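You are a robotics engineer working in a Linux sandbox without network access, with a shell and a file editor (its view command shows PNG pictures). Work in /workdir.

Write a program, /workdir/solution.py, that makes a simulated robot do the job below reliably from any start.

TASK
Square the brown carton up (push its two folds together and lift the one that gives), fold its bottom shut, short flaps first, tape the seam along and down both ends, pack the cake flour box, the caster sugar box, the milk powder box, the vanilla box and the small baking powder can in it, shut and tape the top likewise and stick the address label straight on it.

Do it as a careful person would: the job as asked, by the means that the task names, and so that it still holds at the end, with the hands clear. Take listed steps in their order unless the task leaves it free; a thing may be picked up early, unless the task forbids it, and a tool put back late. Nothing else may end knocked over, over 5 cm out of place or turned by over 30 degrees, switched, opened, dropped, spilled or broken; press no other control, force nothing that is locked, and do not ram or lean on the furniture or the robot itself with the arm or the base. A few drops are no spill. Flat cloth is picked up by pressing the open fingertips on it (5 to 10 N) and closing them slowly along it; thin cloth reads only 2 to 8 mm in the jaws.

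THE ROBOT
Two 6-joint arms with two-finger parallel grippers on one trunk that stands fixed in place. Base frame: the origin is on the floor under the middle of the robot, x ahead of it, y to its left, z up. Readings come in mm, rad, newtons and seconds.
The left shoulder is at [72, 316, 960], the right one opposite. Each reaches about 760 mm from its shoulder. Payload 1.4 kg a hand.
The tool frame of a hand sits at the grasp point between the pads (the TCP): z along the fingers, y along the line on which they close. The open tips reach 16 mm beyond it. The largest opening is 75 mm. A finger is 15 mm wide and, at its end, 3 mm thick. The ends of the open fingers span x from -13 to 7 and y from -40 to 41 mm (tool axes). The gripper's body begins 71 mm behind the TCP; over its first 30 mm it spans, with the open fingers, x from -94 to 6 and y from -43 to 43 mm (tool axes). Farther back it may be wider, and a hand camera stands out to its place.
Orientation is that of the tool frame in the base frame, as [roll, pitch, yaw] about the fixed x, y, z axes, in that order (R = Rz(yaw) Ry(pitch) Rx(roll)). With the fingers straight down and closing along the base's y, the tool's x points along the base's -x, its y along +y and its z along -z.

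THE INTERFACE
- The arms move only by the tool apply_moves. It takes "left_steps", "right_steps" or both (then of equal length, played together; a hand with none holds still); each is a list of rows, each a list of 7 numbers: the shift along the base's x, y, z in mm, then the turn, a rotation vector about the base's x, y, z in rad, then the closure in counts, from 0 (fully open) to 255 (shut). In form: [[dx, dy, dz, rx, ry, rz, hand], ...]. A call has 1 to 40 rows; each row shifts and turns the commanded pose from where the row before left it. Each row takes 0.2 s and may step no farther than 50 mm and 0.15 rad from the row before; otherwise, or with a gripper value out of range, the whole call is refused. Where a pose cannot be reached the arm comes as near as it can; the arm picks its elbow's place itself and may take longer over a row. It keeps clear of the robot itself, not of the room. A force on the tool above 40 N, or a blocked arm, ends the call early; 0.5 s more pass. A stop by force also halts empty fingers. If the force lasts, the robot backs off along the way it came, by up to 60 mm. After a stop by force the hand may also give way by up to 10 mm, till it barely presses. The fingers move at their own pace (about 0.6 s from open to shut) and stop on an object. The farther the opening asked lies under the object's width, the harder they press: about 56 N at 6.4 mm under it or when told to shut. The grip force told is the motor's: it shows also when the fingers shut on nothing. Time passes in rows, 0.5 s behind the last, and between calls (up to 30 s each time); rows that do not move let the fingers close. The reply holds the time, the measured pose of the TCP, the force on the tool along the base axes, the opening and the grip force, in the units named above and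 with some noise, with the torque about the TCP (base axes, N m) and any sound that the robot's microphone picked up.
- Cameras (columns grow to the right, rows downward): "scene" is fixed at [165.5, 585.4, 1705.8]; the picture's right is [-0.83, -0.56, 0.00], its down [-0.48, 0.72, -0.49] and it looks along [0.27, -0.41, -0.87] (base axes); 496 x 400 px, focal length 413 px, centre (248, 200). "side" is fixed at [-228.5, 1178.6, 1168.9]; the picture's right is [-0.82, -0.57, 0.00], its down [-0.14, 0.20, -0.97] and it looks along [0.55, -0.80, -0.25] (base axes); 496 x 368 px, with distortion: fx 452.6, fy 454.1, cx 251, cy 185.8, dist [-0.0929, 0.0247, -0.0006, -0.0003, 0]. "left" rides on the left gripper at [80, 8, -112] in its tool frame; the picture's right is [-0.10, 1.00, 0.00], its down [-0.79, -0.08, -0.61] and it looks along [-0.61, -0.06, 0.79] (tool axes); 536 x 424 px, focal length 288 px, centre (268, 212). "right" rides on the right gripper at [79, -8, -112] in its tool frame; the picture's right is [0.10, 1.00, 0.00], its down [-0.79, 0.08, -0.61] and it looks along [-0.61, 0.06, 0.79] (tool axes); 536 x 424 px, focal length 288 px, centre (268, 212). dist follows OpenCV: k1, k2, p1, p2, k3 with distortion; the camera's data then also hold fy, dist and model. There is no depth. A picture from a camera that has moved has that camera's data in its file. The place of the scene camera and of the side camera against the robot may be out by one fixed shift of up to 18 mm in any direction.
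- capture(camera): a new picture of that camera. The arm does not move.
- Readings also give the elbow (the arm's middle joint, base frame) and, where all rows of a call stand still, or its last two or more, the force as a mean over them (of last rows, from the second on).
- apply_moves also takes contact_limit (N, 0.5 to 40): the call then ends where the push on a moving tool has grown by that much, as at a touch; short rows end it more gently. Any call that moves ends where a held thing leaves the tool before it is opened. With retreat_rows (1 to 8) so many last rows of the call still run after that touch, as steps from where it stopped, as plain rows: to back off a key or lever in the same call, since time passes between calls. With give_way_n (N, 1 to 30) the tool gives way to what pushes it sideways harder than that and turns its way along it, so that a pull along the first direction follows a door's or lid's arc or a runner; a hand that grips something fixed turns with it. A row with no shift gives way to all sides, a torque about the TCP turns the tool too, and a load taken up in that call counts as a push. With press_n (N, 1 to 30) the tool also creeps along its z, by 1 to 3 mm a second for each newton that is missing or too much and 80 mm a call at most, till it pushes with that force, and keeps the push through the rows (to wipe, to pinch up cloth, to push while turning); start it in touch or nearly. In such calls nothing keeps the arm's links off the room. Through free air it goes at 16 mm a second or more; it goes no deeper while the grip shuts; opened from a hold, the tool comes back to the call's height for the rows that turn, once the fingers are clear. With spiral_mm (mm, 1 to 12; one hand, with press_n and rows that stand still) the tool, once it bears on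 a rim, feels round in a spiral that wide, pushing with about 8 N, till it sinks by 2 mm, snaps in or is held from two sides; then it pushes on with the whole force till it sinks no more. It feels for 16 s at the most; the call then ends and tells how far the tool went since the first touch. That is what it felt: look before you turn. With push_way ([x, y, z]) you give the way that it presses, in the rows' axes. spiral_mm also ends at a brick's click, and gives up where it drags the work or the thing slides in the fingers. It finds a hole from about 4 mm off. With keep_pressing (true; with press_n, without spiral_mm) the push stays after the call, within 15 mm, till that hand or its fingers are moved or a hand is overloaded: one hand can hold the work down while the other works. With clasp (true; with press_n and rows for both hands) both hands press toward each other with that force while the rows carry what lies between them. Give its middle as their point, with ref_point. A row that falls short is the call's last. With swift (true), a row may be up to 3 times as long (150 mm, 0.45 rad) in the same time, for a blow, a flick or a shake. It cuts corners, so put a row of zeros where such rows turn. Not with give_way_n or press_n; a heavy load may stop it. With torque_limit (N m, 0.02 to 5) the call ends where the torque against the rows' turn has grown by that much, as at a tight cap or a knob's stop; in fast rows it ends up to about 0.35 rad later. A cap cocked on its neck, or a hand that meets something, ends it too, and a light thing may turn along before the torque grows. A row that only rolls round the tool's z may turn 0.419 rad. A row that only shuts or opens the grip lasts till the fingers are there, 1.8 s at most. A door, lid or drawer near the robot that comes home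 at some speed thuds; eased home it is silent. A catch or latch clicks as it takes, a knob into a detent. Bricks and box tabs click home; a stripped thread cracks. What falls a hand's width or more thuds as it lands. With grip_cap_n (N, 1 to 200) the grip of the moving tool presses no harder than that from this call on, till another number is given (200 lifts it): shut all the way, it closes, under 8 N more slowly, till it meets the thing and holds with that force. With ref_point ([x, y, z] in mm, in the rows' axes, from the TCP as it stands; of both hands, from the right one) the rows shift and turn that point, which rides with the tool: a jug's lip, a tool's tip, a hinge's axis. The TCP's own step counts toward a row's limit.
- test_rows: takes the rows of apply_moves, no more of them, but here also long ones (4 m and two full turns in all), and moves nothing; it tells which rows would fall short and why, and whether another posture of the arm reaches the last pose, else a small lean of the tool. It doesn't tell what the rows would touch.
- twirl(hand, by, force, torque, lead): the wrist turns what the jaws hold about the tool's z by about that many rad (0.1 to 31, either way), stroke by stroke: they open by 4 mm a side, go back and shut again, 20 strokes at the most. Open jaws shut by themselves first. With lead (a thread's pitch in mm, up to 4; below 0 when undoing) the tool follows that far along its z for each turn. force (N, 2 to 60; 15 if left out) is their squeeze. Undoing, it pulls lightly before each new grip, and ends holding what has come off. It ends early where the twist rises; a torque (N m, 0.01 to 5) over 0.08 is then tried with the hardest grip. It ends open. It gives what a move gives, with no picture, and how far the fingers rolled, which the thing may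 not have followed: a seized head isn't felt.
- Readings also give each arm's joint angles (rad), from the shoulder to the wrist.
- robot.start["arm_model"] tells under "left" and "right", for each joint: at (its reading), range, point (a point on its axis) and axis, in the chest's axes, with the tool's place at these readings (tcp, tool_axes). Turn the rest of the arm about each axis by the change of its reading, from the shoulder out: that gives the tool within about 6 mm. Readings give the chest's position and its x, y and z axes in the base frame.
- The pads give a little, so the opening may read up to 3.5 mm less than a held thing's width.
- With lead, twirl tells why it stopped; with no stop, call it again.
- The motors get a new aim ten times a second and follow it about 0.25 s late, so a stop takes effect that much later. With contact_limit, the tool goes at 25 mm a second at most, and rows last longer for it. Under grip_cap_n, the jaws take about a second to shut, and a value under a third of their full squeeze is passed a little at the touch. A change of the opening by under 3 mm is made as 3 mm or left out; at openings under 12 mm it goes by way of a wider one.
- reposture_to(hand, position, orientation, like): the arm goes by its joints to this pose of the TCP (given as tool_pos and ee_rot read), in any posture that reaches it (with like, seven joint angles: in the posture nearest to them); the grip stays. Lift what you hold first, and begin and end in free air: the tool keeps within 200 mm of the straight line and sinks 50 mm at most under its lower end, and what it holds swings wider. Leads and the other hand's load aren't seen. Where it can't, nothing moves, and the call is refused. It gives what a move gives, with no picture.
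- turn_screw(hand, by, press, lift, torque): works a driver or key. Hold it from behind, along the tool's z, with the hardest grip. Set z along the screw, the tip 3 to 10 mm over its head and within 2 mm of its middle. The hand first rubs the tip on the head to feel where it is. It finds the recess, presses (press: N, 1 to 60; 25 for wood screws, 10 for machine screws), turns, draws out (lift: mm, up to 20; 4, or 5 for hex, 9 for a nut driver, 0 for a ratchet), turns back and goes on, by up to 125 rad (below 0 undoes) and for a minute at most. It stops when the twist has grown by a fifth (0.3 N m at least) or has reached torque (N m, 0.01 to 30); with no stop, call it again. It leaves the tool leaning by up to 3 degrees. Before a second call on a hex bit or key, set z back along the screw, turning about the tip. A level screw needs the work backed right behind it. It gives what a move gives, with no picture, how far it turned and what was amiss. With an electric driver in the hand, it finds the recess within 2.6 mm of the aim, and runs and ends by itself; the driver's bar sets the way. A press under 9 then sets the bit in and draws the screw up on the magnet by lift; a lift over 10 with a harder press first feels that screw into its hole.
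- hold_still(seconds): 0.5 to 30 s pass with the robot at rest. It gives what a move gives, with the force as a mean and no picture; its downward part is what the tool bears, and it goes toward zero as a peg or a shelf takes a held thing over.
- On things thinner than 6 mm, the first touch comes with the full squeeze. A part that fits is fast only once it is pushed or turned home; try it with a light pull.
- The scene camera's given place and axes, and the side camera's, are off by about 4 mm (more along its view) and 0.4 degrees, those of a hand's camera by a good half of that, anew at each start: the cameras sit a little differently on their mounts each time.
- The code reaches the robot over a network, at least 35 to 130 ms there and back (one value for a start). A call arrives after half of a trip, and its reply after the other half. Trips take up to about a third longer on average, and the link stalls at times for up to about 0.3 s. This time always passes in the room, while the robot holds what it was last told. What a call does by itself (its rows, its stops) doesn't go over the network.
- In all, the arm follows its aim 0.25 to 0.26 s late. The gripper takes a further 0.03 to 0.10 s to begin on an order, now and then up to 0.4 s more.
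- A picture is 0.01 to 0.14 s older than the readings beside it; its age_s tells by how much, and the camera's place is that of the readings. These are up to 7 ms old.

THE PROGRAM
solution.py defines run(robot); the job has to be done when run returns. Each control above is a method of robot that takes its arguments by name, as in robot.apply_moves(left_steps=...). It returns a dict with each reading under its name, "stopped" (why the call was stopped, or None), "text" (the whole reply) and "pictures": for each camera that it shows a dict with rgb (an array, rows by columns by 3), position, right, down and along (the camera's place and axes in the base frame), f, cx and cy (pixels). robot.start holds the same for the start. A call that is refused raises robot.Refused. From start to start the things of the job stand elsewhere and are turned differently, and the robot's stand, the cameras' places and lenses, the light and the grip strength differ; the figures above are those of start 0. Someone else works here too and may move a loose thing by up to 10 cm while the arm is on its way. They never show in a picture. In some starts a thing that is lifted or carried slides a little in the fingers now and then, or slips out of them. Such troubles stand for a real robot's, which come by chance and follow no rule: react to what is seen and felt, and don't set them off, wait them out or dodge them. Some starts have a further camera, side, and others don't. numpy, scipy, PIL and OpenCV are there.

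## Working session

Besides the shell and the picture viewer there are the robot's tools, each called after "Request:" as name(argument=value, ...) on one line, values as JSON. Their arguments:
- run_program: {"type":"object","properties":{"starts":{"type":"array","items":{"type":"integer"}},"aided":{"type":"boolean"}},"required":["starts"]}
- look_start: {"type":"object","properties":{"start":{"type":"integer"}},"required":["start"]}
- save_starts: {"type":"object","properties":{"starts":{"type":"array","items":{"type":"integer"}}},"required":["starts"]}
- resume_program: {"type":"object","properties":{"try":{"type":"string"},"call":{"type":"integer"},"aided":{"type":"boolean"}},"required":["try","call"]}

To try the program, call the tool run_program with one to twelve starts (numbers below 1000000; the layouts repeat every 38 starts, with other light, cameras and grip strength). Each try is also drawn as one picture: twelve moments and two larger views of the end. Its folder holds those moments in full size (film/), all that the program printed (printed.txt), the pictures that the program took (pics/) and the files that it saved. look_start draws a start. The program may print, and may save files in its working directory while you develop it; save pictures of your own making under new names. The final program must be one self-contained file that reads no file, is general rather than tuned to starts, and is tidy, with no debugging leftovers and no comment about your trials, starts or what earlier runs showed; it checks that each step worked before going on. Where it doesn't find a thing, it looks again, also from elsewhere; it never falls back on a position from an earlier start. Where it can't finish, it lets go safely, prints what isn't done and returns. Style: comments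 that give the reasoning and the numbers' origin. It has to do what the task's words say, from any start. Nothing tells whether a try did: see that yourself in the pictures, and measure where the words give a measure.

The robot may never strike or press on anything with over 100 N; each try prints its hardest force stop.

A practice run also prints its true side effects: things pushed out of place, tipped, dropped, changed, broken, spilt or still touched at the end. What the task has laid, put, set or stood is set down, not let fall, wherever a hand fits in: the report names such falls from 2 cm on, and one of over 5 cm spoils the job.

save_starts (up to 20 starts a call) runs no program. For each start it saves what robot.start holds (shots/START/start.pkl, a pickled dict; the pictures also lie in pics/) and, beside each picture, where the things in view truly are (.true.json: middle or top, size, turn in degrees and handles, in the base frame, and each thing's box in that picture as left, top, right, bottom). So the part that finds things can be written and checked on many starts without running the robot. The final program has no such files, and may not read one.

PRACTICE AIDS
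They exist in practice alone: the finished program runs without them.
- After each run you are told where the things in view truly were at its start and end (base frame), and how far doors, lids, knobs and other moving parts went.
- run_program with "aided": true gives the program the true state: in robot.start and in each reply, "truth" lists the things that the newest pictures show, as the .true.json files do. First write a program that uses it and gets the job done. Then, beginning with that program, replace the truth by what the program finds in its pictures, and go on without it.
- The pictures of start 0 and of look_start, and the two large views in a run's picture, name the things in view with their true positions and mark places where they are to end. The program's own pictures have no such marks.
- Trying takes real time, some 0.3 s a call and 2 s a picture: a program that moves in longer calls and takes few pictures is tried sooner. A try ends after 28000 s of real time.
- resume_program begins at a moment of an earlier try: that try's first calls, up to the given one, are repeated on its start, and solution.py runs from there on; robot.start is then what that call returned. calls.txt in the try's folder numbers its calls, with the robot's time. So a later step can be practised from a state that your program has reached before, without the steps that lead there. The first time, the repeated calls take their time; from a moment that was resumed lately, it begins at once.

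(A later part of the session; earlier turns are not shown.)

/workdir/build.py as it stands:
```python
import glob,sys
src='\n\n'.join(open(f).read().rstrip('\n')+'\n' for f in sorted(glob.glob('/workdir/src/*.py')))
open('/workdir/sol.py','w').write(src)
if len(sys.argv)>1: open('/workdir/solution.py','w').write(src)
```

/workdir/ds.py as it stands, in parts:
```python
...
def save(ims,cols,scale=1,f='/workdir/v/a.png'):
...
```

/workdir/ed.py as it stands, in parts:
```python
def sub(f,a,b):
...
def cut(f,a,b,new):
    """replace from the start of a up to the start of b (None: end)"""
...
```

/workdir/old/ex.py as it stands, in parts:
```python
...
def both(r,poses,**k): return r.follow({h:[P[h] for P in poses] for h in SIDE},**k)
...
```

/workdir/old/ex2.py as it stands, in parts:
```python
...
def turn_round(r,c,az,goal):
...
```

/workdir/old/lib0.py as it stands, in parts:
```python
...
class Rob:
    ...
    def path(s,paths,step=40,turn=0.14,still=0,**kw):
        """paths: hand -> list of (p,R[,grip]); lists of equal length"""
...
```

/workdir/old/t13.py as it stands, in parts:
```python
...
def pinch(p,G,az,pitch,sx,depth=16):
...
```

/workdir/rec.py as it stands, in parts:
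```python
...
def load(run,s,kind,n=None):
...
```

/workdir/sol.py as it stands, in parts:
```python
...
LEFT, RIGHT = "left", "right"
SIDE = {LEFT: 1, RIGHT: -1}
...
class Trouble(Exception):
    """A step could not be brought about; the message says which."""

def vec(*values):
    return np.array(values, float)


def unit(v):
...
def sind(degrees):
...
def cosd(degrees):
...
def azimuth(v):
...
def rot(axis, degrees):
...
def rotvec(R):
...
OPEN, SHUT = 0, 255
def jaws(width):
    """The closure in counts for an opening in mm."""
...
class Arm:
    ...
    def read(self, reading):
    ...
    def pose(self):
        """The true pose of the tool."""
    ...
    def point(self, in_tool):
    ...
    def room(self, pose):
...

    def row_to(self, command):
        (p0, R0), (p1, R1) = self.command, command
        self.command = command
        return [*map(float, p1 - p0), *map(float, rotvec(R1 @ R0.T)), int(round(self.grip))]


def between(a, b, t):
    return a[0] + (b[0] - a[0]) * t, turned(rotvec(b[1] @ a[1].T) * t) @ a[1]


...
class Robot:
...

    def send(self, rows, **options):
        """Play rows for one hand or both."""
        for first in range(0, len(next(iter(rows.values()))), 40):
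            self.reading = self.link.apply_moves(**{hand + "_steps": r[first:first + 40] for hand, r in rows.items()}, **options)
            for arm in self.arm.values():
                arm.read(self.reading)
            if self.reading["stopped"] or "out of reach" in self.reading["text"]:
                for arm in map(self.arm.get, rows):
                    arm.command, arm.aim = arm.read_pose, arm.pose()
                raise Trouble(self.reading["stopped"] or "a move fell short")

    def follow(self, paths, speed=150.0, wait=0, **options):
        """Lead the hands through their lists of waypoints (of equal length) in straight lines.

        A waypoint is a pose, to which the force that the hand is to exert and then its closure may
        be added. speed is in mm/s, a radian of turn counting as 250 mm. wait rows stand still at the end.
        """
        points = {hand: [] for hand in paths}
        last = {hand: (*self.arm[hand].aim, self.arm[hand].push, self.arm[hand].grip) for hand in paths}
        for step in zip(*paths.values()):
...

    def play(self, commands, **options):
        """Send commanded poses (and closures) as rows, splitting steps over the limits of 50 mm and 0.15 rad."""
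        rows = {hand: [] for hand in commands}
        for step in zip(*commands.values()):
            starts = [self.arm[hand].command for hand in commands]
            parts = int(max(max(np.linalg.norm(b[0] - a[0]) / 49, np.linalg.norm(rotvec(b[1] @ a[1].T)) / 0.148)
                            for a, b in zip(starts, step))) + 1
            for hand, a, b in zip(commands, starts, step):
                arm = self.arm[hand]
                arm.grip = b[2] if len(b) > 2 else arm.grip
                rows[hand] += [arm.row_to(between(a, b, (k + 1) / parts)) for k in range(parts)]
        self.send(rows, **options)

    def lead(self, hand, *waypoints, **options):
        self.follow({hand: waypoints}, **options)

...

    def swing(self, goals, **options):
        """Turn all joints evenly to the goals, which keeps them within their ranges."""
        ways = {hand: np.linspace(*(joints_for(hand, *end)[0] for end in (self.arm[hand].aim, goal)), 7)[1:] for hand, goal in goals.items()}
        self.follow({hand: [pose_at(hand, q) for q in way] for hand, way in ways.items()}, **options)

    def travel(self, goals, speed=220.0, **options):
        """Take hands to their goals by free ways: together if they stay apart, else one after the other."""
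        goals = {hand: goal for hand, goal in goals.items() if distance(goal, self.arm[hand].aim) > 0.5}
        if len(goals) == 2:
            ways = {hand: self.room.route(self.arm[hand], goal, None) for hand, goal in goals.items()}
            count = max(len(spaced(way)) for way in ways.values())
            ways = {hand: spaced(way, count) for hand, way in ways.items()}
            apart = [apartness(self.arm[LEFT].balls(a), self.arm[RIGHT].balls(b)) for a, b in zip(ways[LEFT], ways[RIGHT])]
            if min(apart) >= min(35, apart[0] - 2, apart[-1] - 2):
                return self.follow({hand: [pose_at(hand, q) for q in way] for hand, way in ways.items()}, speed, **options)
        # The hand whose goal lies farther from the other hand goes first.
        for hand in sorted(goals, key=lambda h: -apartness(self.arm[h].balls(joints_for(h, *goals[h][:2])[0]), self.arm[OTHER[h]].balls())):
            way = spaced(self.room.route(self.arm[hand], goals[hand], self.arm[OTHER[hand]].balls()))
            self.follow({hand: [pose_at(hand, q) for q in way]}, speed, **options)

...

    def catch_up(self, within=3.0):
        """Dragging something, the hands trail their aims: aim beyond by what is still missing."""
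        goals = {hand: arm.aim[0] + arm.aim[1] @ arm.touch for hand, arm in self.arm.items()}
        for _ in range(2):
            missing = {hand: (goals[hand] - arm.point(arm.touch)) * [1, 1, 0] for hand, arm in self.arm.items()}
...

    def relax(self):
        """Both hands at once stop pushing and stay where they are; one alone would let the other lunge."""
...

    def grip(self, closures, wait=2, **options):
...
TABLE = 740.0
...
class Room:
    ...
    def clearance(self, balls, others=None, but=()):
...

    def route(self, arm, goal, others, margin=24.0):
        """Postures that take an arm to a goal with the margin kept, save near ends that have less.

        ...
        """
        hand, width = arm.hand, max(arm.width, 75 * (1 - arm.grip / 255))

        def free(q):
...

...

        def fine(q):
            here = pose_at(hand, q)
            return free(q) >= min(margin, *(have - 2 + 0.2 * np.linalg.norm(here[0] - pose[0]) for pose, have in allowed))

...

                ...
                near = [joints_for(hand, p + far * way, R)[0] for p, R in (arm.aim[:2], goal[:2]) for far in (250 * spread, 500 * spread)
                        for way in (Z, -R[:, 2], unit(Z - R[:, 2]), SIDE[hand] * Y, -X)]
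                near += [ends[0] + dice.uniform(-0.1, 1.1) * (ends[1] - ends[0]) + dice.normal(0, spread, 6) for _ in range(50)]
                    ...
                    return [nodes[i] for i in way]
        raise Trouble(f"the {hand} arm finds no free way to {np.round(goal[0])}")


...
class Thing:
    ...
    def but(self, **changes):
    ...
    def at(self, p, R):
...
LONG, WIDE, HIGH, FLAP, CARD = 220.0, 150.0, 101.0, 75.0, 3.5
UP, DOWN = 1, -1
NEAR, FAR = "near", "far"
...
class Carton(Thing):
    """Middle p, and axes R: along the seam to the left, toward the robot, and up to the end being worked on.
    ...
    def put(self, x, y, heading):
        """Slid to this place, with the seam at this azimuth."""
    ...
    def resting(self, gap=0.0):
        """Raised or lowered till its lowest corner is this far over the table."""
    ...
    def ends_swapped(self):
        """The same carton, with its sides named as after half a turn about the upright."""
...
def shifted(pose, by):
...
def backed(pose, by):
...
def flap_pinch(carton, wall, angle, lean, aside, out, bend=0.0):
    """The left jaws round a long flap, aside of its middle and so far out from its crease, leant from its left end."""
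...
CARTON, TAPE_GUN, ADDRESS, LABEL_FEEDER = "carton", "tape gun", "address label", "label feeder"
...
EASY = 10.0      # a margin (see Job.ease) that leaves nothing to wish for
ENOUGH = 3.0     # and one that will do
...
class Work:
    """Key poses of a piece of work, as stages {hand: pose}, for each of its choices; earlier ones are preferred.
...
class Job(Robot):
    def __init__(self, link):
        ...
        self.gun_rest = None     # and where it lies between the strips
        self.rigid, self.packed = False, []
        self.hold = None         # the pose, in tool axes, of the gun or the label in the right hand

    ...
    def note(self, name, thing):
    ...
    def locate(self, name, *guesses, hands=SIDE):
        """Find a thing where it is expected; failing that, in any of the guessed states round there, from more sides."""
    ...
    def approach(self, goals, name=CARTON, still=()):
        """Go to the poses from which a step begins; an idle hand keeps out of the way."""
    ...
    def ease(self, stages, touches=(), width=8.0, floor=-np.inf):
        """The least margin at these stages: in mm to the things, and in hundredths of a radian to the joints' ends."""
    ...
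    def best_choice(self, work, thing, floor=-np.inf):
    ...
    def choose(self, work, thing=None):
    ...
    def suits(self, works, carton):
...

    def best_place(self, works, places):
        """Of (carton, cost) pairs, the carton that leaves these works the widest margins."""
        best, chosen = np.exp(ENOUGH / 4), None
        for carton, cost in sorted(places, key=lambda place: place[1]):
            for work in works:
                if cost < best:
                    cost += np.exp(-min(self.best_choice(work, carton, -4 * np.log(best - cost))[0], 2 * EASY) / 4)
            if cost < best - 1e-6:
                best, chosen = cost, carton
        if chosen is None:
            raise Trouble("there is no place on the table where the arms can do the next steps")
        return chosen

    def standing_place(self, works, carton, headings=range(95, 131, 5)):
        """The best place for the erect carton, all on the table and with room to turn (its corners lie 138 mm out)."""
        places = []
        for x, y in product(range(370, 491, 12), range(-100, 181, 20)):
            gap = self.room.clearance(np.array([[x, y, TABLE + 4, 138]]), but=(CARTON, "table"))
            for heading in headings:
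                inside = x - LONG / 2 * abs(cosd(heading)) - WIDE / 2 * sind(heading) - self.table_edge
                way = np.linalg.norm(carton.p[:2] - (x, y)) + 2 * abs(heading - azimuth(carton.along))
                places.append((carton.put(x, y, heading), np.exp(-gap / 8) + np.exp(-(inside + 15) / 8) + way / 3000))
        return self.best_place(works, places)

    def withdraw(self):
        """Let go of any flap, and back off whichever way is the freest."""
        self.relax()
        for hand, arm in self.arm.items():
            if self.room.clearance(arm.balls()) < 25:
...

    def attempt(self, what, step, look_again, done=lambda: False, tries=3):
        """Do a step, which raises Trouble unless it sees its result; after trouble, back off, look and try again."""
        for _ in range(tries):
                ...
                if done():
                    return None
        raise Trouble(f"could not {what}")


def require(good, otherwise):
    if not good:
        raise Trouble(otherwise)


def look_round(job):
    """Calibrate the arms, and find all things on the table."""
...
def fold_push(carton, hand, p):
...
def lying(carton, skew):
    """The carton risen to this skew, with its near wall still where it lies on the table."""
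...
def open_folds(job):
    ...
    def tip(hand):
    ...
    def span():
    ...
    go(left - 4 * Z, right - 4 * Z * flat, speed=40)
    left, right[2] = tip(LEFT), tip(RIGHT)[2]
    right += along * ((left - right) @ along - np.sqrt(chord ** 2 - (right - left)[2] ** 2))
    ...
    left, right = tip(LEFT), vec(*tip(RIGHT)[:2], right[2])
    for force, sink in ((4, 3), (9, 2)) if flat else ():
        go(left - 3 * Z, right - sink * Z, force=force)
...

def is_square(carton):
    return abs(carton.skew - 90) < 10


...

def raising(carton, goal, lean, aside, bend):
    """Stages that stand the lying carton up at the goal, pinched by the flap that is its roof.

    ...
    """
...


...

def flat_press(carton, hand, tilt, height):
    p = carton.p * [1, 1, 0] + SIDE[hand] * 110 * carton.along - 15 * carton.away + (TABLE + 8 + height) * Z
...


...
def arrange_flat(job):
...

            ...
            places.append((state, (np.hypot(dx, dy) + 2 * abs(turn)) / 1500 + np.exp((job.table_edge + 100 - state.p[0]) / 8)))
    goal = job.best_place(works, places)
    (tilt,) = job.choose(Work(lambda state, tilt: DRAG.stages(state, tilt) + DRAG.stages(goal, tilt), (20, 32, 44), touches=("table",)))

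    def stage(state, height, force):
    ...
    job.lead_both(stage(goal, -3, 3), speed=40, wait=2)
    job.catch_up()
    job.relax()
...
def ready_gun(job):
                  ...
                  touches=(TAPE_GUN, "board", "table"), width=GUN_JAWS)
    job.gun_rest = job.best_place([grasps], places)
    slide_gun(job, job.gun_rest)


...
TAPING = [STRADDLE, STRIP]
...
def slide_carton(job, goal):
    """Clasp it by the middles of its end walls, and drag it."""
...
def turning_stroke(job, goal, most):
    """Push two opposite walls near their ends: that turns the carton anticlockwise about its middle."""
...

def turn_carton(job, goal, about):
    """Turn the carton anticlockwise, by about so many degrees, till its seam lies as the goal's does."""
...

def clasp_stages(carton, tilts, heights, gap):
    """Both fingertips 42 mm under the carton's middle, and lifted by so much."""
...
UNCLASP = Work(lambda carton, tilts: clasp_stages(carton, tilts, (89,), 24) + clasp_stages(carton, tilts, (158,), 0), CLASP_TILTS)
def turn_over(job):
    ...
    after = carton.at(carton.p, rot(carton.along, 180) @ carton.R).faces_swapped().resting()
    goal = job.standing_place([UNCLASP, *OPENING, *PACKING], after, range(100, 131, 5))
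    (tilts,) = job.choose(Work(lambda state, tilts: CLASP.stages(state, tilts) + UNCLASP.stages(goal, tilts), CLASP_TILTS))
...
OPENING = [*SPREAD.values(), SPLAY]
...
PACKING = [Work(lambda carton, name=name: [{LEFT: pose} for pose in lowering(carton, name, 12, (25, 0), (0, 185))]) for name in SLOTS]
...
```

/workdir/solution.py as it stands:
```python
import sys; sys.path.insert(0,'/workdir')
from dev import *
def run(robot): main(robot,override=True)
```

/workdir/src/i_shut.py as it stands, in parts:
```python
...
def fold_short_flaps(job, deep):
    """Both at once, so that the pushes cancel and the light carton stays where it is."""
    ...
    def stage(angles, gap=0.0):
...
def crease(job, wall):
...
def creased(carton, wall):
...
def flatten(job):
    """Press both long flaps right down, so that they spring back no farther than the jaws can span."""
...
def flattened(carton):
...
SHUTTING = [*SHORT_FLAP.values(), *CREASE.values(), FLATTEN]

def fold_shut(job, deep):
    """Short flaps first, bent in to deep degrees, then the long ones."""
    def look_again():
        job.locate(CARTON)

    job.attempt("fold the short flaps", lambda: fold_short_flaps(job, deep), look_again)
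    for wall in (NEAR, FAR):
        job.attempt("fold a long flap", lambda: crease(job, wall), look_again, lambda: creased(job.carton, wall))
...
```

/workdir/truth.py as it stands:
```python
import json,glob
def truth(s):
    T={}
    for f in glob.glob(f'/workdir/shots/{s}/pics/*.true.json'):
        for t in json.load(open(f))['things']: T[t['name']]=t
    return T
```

```bash
cd /workdir && ls runs/071_start10/pics | sed -n 44,60p | tr '\n' ' '; cat rec.py ds.py | head -70
```

```text
032_right.png 036_left.json 036_left.png 040_right.json 040_right.png 046_right.json 046_right.png 060_right.json 060_right.png 066_left.json 066_left.png 067_right.json 067_right.png 078_left.json 078_left.png 079_right.json 079_right.png from ds import *
import dev
def load(run,s,kind,n=None):
    fs=sorted(glob.glob(f'/workdir/runs/{run}_start{s}/{kind}_*.pkl'))
    if n is not None: fs=[f for f in fs if int(f[-8:-4])==n]
    o=[]
    for f in fs:
        r=pickle.load(open(f,'rb')); r['n']=int(f[-8:-4]); r['tag']=f'{run}/{s}/{r["n"]}'; o.append(r)
    return o
def pic(v,things,others=[],scale=1): return np.ascontiguousarray(draw(v,things,others,scale))
import sys,glob,pickle,os,time,copy
sys.path.insert(0,'/workdir')
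import numpy as np
np.set_printoptions(precision=1,suppress=True,linewidth=190)
from sol import *
import truth as TT
STARTS=[0,1,2,4,5,6,10,16,18,29,32,36]
def raw(s,run='067'):
    st=pickle.load(open(f'/workdir/shots/{s%38}/start.pkl','rb'))
    arms={h:Arm(h,st) for h in SIDE}
    views=[pickle.load(open(f,'rb')) for f in sorted(glob.glob(f'/workdir/runs/{run}_start{s}/view_*.pkl'))[:16]]
    return arms,views
def cal(s):
    f=f'/workdir/v/cal{s}.pkl'
    if not os.path.exists(f):
        c=Calibration(*raw(s)); c.solve(); pickle.dump(c,open(f,'wb'))
    return pickle.load(open(f,'rb'))
def tr(s):
    T=TT.truth(s%38); T.update(pickle.load(open(f'/workdir/runs/067_start{s}/touch.pkl','rb'))[1]); return T
def touches(s,arms):
    o=[]
    for h,z,q,F in pickle.load(open(f'/workdir/runs/067_start{s}/touch.pkl','rb'))[0]:
        if z==-12:
            a=copy(arms[h]); a.q=q; a.push=-5*Z; o.append(min(a.point(vec(x,y,16))[2] for x in (-13,7) for y in (-3,3))-746.7)
    return np.array(o)
def ortho(v,z,x0,x1,y0,y1,res=1.0):
    xs=np.arange(x1,x0,-res); ys=np.arange(y1,y0,-res); P=np.stack([*np.meshgrid(xs,ys,indexing='ij'),np.full((len(xs),len(ys)),z)],-1)
    uv=v.project(P).astype(np.float32); im=cv2.remap(v.rgb,uv[...,0],uv[...,1],cv2.INTER_CUBIC); ok=cv2.remap(v.free.astype(np.uint8),uv[...,0],uv[...,1],cv2.INTER_NEAREST)>0
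    ok&=((P-v.p)@v.R[:,2])>0
    return im*ok[...,None],ok
def save(ims,cols,scale=1,f='/workdir/v/a.png'):
    from montage import montage
    cv2.imwrite(f,montage([np.ascontiguousarray(i[...,::-1]) for i in ims],cols,scale))
def draw(v,things,others=[],scale=1,crop=None):
    im=cv2.resize(v.rgb,None,fx=scale,fy=scale,interpolation=cv2.INTER_CUBIC)
    for t in things:
        w,px,n=Spots(t,5).seen(v,others)
        if len(w):
            off,st=nearest_edges(v,px,n,1.2); q=st*np.exp(-.5*(off/1.2)**2)
            for p,k in zip(px,q): cv2.circle(im,tuple(int(x) for x in (p+.5)*scale),1,(0,255,0) if k>.3 else (255,0,0),-1)
    return im[:int(300*scale)][::-1,::-1]
def flat(x,y,yaw):
    # middle of the flat carton; yaw of its bottom-to-top axis
    u=rot(Z,yaw)@X; R=np.column_stack([cross(Z,u),-Z,-u]); return Carton(vec(x,y,743.5+75*np.sin(np.radians(2))),R,2.0)
def az(v): return np.degrees(np.arctan2(v[1],v[0]))
class Par(Thing):
    def __init__(s,f,dims,p,R):
        Thing.__init__(s,p,*f(*dims)); s.R=R; s.f=f; s.dims=np.array(dims,float)
    def changed(s,by):
        by=np.pad(by,(0,6+len(s.dims)-len(by))); return Par(s.f,s.dims+by[6:],s.p+by[:3],turned(np.radians(by[3:6]))@s.R)
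def zoom(v,things,p,half=110,scale=3.,others=[]):
    im=draw(v,things,others,scale)[::-1,::-1]; u,w=(v.project(p)*scale).astype(int); h=int(half*scale); im=np.pad(im,((2*h,2*h),(2*h,2*h),(0,0)))
    return im[w+h+h//4:w+3*h-h//4,u+h:u+3*h][::-1,::-1]
```

```bash
cd /workdir && grep -n -E "take_gun|hold_shut:10" runs/071_start10/moves.txt runs/071_start5/moves.txt | cut -c1-150; grep capture runs/071_start10/calls.txt | sed -n 48,66p | tr '\n' ';'; ls runs/071_start10/pics/*png | sed -n 50,70p | xargs -n1 basename | tr '\n' ' '
```

```text
runs/071_start10/moves.txt:78:178 take_gun:3  r[ 604 -507  837] e[ -5  -1 -17] r[0 2 0] F[-1  0 -7] w21.8
runs/071_start10/moves.txt:79:180 hold_shut:10  l[475  91 991] e[-2  0  0] r[0 0 1] F[-5  2 -3] w74.8
runs/071_start10/moves.txt:115:253 take_gun:3  r[ 604 -511  835] e[-4 -1 -8] r[0 2 0] F[-1  0 -7] w21.8
runs/071_start10/moves.txt:116:255 hold_shut:10  l[486  87 961] e[ 3 -3 -3] r[-1  0  1] F[-5  1 -3] w75.0
runs/071_start5/moves.txt:71:162 take_gun:3  r[ 539 -419  841] e[-3  0 -7] r[0 1 0] F[ 0  0 -7] w22.0
runs/071_start5/moves.txt:72:164 hold_shut:10  l[395 143 988] e[ 0 -1 -1] r[0 0 0] F[1 1 2] w74.9
runs/071_start5/moves.txt:99:210 take_gun:3  r[ 543 -414  839] e[ -4  -1 -11] r[0 2 0] F[-1  0 -7] w22.0
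runs/071_start5/moves.txt:100:212 hold_shut:10  l[393 149 963] e[ 0  3 -2] r[ 1  0 -1] F[1 0 3] w74.9
runs/071_start5/moves.txt:136:285 take_gun:3  r[ 541 -417  840] e[-2  0 -7] r[-1  1  0] F[ 0  0 -6] w22.0
runs/071_start5/moves.txt:137:287 hold_shut:10  l[418 154 961] e[ 1 -3 -3] r[-1  1  0] F[-3  0 -2] w74.9
179 380.8 s capture;183 386.9 s capture;211 443.3 s capture;214 449.1 s capture;215 449.2 s capture;219 460.2 s capture;220 460.2 s capture;226 477.1 s capture;227 477.2 s capture;230 484.6 s capture;231 484.7 s capture;235 496.4 s capture;236 496.4 s capture;242 512.1 s capture;243 512.1 s capture;247 520.4 s capture;254 529.0 s capture;258 534.9 s capture;284 588.6 s capture;196_right.png 201_right.png 209_right.png 213_left.png 244_right.png 247_left.png 248_right.png 252_left.png 253_right.png 260_left.png 261_right.png 264_left.png 265_right.png 270_left.png 271_right.png 277_left.png 278_right.png 282_right.png 290_right.png 294_left.png 322_right.png 
```

```bash
cd /workdir && python3 - <<'E'
from ds import *
import json
ims=[]
for s in (10,5):
    for f in sorted(glob.glob(f'runs/071_start{s}/pics/*_right.png')):
        d=json.load(open(f[:-4]+'.json'))
        p=d.get('position')
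        if p and p[2]<990 and p[1]<-330 and p[2]>930 and int(os.path.basename(f)[:3])>150: print(f,np.round(p)); ims.append(cv2.imread(f)[...,::-1])
save(ims[:6],3,0.8)
E
```

```text
runs/071_start10/pics/201_right.png [ 598. -395.  963.]
runs/071_start10/pics/209_right.png [ 595. -396.  945.]
runs/071_start10/pics/282_right.png [ 601. -398.  960.]
runs/071_start10/pics/290_right.png [ 599. -400.  953.]
```

View /workdir/v/a.png

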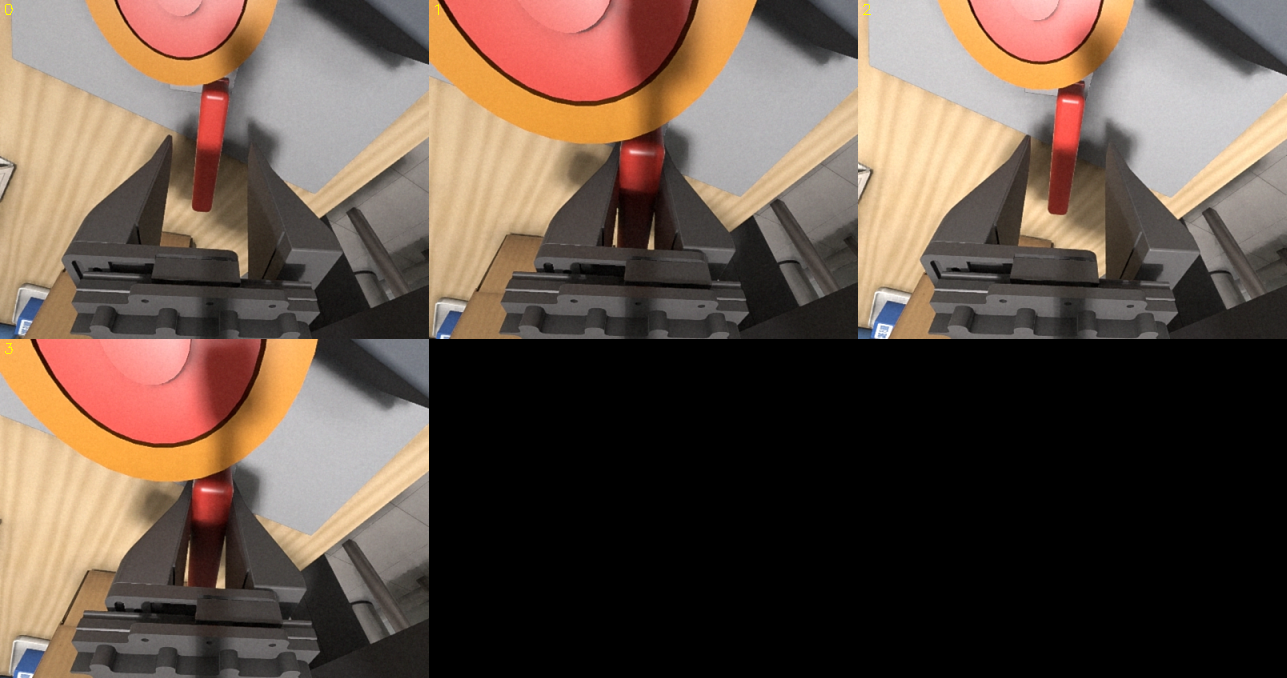

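```bash
cd /workdir && cat ed.py && python3 - <<'E'
from ed import *
cut('b_robot','    def row_to(self, command):','def between','''    def give_up_aim(self):
        self.aim, self.push = self.pose(), 0 * Z


def row(a, b):
    """The row that leads from one command (point, axes, closure) to the next."""
    return [*map(float, b[0] - a[0]), *map(float, rotvec(b[1] @ a[1].T)), int(round(b[2]))]


''')
cut('b_robot','    def send(self, rows','    def follow(','''    def send(self, commands, **options):
        """Play up to 40 commands, each a row, for one hand or both."""
        rows = {hand + "_steps": list(map(row, [self.arm[hand].command, *steps], steps)) for hand, steps in commands.items()}
        try:
            self.reading = self.link.apply_moves(**rows, **options)
        except self.link.Refused as refusal:
            for hand in commands:
                self.arm[hand].aim = self.arm[hand].pose()
            raise Trouble(f"the robot refused a move ({refusal})") from None
        for arm in self.arm.values():
            arm.read(self.reading)
        short = self.reading["stopped"] or "out of reach" in self.reading["text"] and "a move fell short"
        for hand, steps in commands.items():
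            arm = self.arm[hand]
            arm.command, arm.grip = steps[-1][:2], steps[-1][2]
            if short:
                # The robot has then set its command to the pose that it reached.
                arm.command, arm.aim, arm.push = arm.read_pose, arm.pose(), 0 * Z
        require(not short, short)

''')
sub('b_robot','''    def give_up_aim(self):
        self.aim, self.push = self.pose(), 0 * Z


''','\n')
cut('b_robot','    def play(self, commands','    def lead(self','''    def play(self, commands, **options):
        """Send commanded poses (and closures), splitting steps over the limits of 50 mm and 0.15 rad."""
        steps = {hand: [self.arm[hand].command] for hand in commands}
        for ends in zip(*commands.values()):
            starts = [steps[hand][-1] for hand in commands]
            parts = int(max(max(np.linalg.norm(b[0] - a[0]) / 49, np.linalg.norm(rotvec(b[1] @ a[1].T)) / 0.148)
                            for a, b in zip(starts, ends))) + 1
            for hand, a, b in zip(commands, starts, ends):
                steps[hand] += [(*between(a, b, (k + 1) / parts), (*b, self.arm[hand].grip)[2]) for k in range(parts)]
        for first in range(1, max(map(len, steps.values())), 40):
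            self.send({hand: steps[hand][first:first + 40] for hand in steps}, **options)

''')
cut('b_robot','    def swing(self','    def travel(','')
cut('b_robot','    def catch_up(','    def relax(','''    def catch_up(self, hands, axes, within=3.0):
        """Under load the hands trail their aims: aim beyond by what is still missing along these axes."""
        arms = [self.arm[hand] for hand in hands]
        goals = [arm.aim[0] + arm.aim[1] @ arm.touch for arm in arms]
        for _ in range(2):
            missing = np.array([(goal - arm.point(arm.touch)) * axes for goal, arm in zip(goals, arms)])
            if np.linalg.norm(missing, axis=1).max() > within:
                self.follow({arm.hand: [shifted(arm.aim, by)] for arm, by in zip(arms, np.clip(0.8 * missing, -12, 12))}, speed=30, wait=2)

''')
sub('g_job','''def require(good, otherwise):
    if not good:
        raise Trouble(otherwise)


''','')
sub('a_base','''def vec(*values):''','''def require(good, otherwise):
    if not good:
        raise Trouble(otherwise)


def vec(*values):''')
sub('h_erect','job.catch_up()','job.catch_up(SIDE, X + Y)')
# route: fall back on less margin, and small steps out of tight spots
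cut('b_room','    def route(self','        hand, width = arm.hand','''    def route(self, arm, goal, others):
        """Postures that take an arm to a goal, with as wide a margin as can be had."""
        for margin, leeway in ((24, 2), (12, 5), (5, 10)):
            way = self.way_with(margin, leeway, arm, goal, others)
            if way:
                return way
        raise Trouble(f"the {arm.hand} arm finds no free way to {np.round(goal[0])}")

    def way_with(self, margin, leeway, arm, goal, others):
        """Near an end that has less than the margin, what it has less the leeway will do.

        The shortest way over a net of postures is tried, and where it fails that link is struck out.
        """
''')
sub('b_room','have - 2 + 0.2','have - leeway + 0.2')
sub('b_room','''        raise Trouble(f"the {hand} arm finds no free way to {np.round(goal[0])}")
''','''        return None
''')
sub('b_room','for way in (Z, -R[:, 2], unit(Z - R[:, 2]), SIDE[hand] * Y, -X)]','for way in (Z, -R[:, 2], unit(Z - R[:, 2]), SIDE[hand] * Y, unit(SIDE[hand] * Y - R[:, 2]), -X, X)]')
# open_folds: creep
cut('h_erect','    left, right[2] = tip(LEFT)','    for force, sink in','''    # The right one creeps up to its fold in short steps, for its rubber would jam on the table in a long one.
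    floor, rise = tip(RIGHT)[2], 0.0
    for _ in range(9):
        here, missing = tip(RIGHT), span() - chord
        if missing < 2.5:
            break
        job.lead(RIGHT, fold_push(carton, RIGHT, vec(*here[:2], floor + rise) + min(missing + 4, 9) * along), speed=30, wait=1)
        rise = min(3.0, rise + 1.5 * ((tip(RIGHT) - here) @ along < 2) - max(0, tip(RIGHT)[2] - floor - 1.5))
    left, right = tip(LEFT), vec(*tip(RIGHT)[:2], floor)
''')
cut('h_erect','def raising(','def flat_press(','''# Carrying the carton by its far flap, as (pitch, share of the way, gap to the table, bend of that flap).
# It hangs 9 degrees askew, which the hand makes up for. It is moved only when it is well off the table,
# since an edge that drags would shear it.
ALOFT = (1, 35, 9), (1, 3, 9), (1, -1, 0)
RAISING = [(0, 0, 0, 0), (11, 0, 0, 0), (22, 0, 0, 0), (38, 0, 2, 3), (55, 0, 10, 6), (72, 0.1, 25, 9), (90, 0.5, 35, 9),
           *((90, *stage) for stage in ALOFT)]
HOISTING = [(0, 0, 0, 0), (0, 0, 10, 9), (0, 0, 35, 9), *((0, *stage) for stage in ALOFT)]


def carrying(carton, goal, lean, aside, bend=0.0):
    """Stages that stand the carton at the goal, pinched by its far flap, which is its roof if it lies.

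    The hand cannot lie level so near the robot: it begins steeper by bend degrees, and the flap bends that much.
    """
    stages, turn = [], azimuth(goal.along) - azimuth(carton.along)
    for pitch, share, gap, sag in HOISTING if carton.stands else RAISING:
        state = carton.at(carton.p + share * (goal.p - carton.p), rot(Z, share * turn) @ rot(carton.along, pitch) @ carton.R).resting(gap)
        stages.append({LEFT: flap_pinch(state, FAR, carton.flaps[UP, FAR] + sag, lean, aside, 59, max(bend - pitch, 0)), CARTON: state})
    return stages


PINCHES = [(lean, aside, bend) for bend in (22, 34) for aside in (-20, -65, 20) for lean in (34, 20, 48)]
PICK_UP = Work(lambda carton, pinch: [{LEFT: shifted(flap_pinch(lying(carton, 90), FAR, 0, *pinch[:2], 59, pinch[2]), by * carton.R[:, 2])}
                                      for by in (0, 45)], PINCHES)


def set_down(pinches):
    return Work(lambda carton, pinch: [{LEFT: backed(flap_pinch(carton, FAR, 0, *pinch, 59), by), CARTON: carton} for by in (0, 50)],
                dict.fromkeys(pinch[:2] for pinch in pinches))


def upright(carton):
    """The lying carton as it will be when it stands on its top flaps."""
    return Carton(carton.p, np.column_stack([carton.along, -carton.away, Z])).resting()


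def carry_to(job, goal, pinches):
    carton, arm = job.carton, job.arm[LEFT]
    stages = carrying(carton, goal, *job.choose(Work(lambda state, pinch: carrying(state, goal, *pinch), pinches))[0])
    first, *way, landing, last = (stage[LEFT] for stage in stages)
    arm.grip, arm.touch = jaws(44), 0 * Z
    job.approach({LEFT: shifted(first, 45 * carton.R[:, 2])})
    job.lead(LEFT, first, speed=70, wait=1)
    arm.grip = SHUT
    if carton.stands:
        job.grip({LEFT: SHUT}, wait=5)
    else:
        job.lead(LEFT, *(shifted(first, height * Z) for height in (0, 4, 10, 16)), way.pop(0), way.pop(0), speed=80, wait=1)
    require(1 < arm.width < 6, "the fingers missed the flap")
    job.note(CARTON, stages[-1][CARTON].but(skew=90.0).resting())
    job.lead(LEFT, *way, speed=100, wait=2)
    job.lead(LEFT, landing, last, speed=30, wait=2)
    job.catch_up([LEFT], Z)
    job.grip({LEFT: jaws(40)}, wait=3)
    job.lead(LEFT, backed(last, 50))
    job.locate(CARTON)


def stand_up(job):
    """Stand it where it can be shut and taped; failing that, wherever it can be set down."""
    carton = job.carton
    pinches = [pinch for pinch in PINCHES if job.ease(PICK_UP.stages(carton, pinch)) > ENOUGH] or job.choose(PICK_UP)
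    carry_to(job, job.standing_place([set_down(pinches)], [*SHUTTING, *TAPING], upright(carton)), pinches)


def hoist(job, works, later):
    """Carry the standing carton to a better place. In the air it also springs square again."""
    pinches = [pinch[:2] for pinch in PINCHES[:9] if job.ease(set_down([pinch]).stages(job.carton, pinch[:2])) > 0]
    require(pinches, "the fingers cannot get at the far flap")
    carry_to(job, job.standing_place([set_down(pinches), *works], later, job.carton.but(skew=90.0)), pinches)


''')
sub('h_erect','''def is_square(carton):
    return abs(carton.skew - 90) < 10''','''def is_square(carton):
    return abs(carton.skew - 90) < 9''')
cut('g_job','    def best_place(self','    def withdraw(','''    def best_place(self, works, places):
        """Of (carton, cost) pairs, the carton that leaves these works the widest margins; None if none will do."""
        best, chosen = np.exp(ENOUGH / 4), None
        for carton, cost in sorted(places, key=lambda place: place[1]):
            for work in works:
                if cost < best:
                    cost += np.exp(-min(self.best_choice(work, carton, -4 * np.log(best - cost))[0], 2 * EASY) / 4)
            if cost < best - 1e-6:
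                best, chosen = cost, carton
        return chosen

    def standing_place(self, works, later, carton, headings=range(95, 131, 5)):
        """The best place for these works, and if it can be for the later ones too.

        The erect carton is to stand all on the table, with room to turn: its corners lie 138 mm out.
        """
        places = []
        for x, y in product(range(370, 491, 12), range(-100, 181, 20)):
            gap = self.room.clearance(np.array([[x, y, TABLE + 4, 138]]), but=(CARTON, "table"))
            for heading in headings:
                inside = x - LONG / 2 * abs(cosd(heading)) - WIDE / 2 * sind(heading) - self.table_edge
                way = np.linalg.norm(carton.p[:2] - (x, y)) + 2 * abs(heading - azimuth(carton.along))
                places.append((carton.put(x, y, heading), np.exp(-gap / 8) + np.exp(-(inside + 15) / 8) + way / 3000))
        place = self.best_place([*works, *later], places) or self.best_place(works, places)
        require(place, "there is no place on the table where the arms can do the next step")
        return place

''')
sub('g_job','self.rigid, self.packed = False, []','self.packed = []')
sub('h_erect','''    goal = job.best_place(works, places)
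''','''    goal = job.best_place(works, places)
    require(goal, "there is no place on the table where the carton can be opened")
''')
sub('j_tape','''    job.gun_rest = job.best_place([grasps], places)
''','''    job.gun_rest = job.best_place([grasps], places)
    require(job.gun_rest, "there is no room to turn the tape gun")
''')
cut('k_move','def turn_carton(','def clasp_stages(','''def turn_round(job, goal):
    """Turn the carton anticlockwise till it stands as the goal does, with its ends swapped."""
    def missing():
        return (azimuth(goal.along) + 180 - azimuth(job.carton.along) + 45) % 360 - 45

    for _ in range(6):
        if missing() < 9:
            return job.note(CARTON, job.carton.ends_swapped())
        job.attempt("turn the carton round", lambda: turning_stroke(job, goal, missing()), done=lambda: missing() < 9)
    raise Trouble("could not turn the carton round")


def arrange(job, works, later=()):
    """See to it that the carton stands square, and where these works can be done."""
    for _ in range(2):
        if job.carton.firm:
            if not job.suits(works, job.carton):
                slide_carton(job, job.standing_place(works, later, job.carton))
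        elif not (job.suits([*works, *later], job.carton) and is_square(job.carton)):
            hoist(job, works, later)
            later = ()


''')
sub('k_move','job.standing_place([UNCLASP, *OPENING, *PACKING], after,','job.standing_place([UNCLASP], [*OPENING, *PACKING], after,')
sub('g_job','''    def attempt(self, what, step, look_again, done=lambda: False, tries=3):
        """Do a step, which raises Trouble unless it sees its result; after trouble, back off, look and try again."""''','''    def attempt(self, what, step, look_again=None, done=lambda: False, tries=3):
        """Do a step, which raises Trouble unless it sees its result; after trouble, back off, look and try again.

        Unless told otherwise, it is the carton that is looked for.
        """''')
sub('g_job','''                look_again()
''','''                (look_again or (lambda: self.locate(CARTON)))()
''')
cut('i_shut','def fold_shut(',None,'''def fold_shut(job, deep):
    """Short flaps first, bent in to deep degrees, then the long ones."""
    job.attempt("fold the short flaps", lambda: fold_short_flaps(job, deep))
    for wall in (NEAR, FAR):
        job.attempt("fold a long flap", lambda: crease(job, wall), done=lambda: creased(job.carton, wall))
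    job.attempt("press the long flaps down", lambda: flatten(job), done=lambda: flattened(job.carton))
''')
E
cat ed.py | head -0; python3 build.py; tail -5 src/i_shut.py
```

```text
def sub(f,a,b):
    f='/workdir/src/'+f+'.py'; s=open(f).read(); assert s.count(a)==1,(f,s.count(a),a); open(f,'w').write(s.replace(a,b))
def cut(f,a,b,new):
    """replace from the start of a up to the start of b (None: end)"""
    f='/workdir/src/'+f+'.py'; s=open(f).read(); assert s.count(a)==1,(f,s.count(a),a); i=s.index(a); j=len(s) if b is None else s.index(b,i+1); open(f,'w').write(s[:i]+new+s[j:])
    """Short flaps first, bent in to deep degrees, then the long ones."""
    job.attempt("fold the short flaps", lambda: fold_short_flaps(job, deep))
    for wall in (NEAR, FAR):
        job.attempt("fold a long flap", lambda: crease(job, wall), done=lambda: creased(job.carton, wall))
    job.attempt("press the long flaps down", lambda: flatten(job), done=lambda: flattened(job.carton))
```

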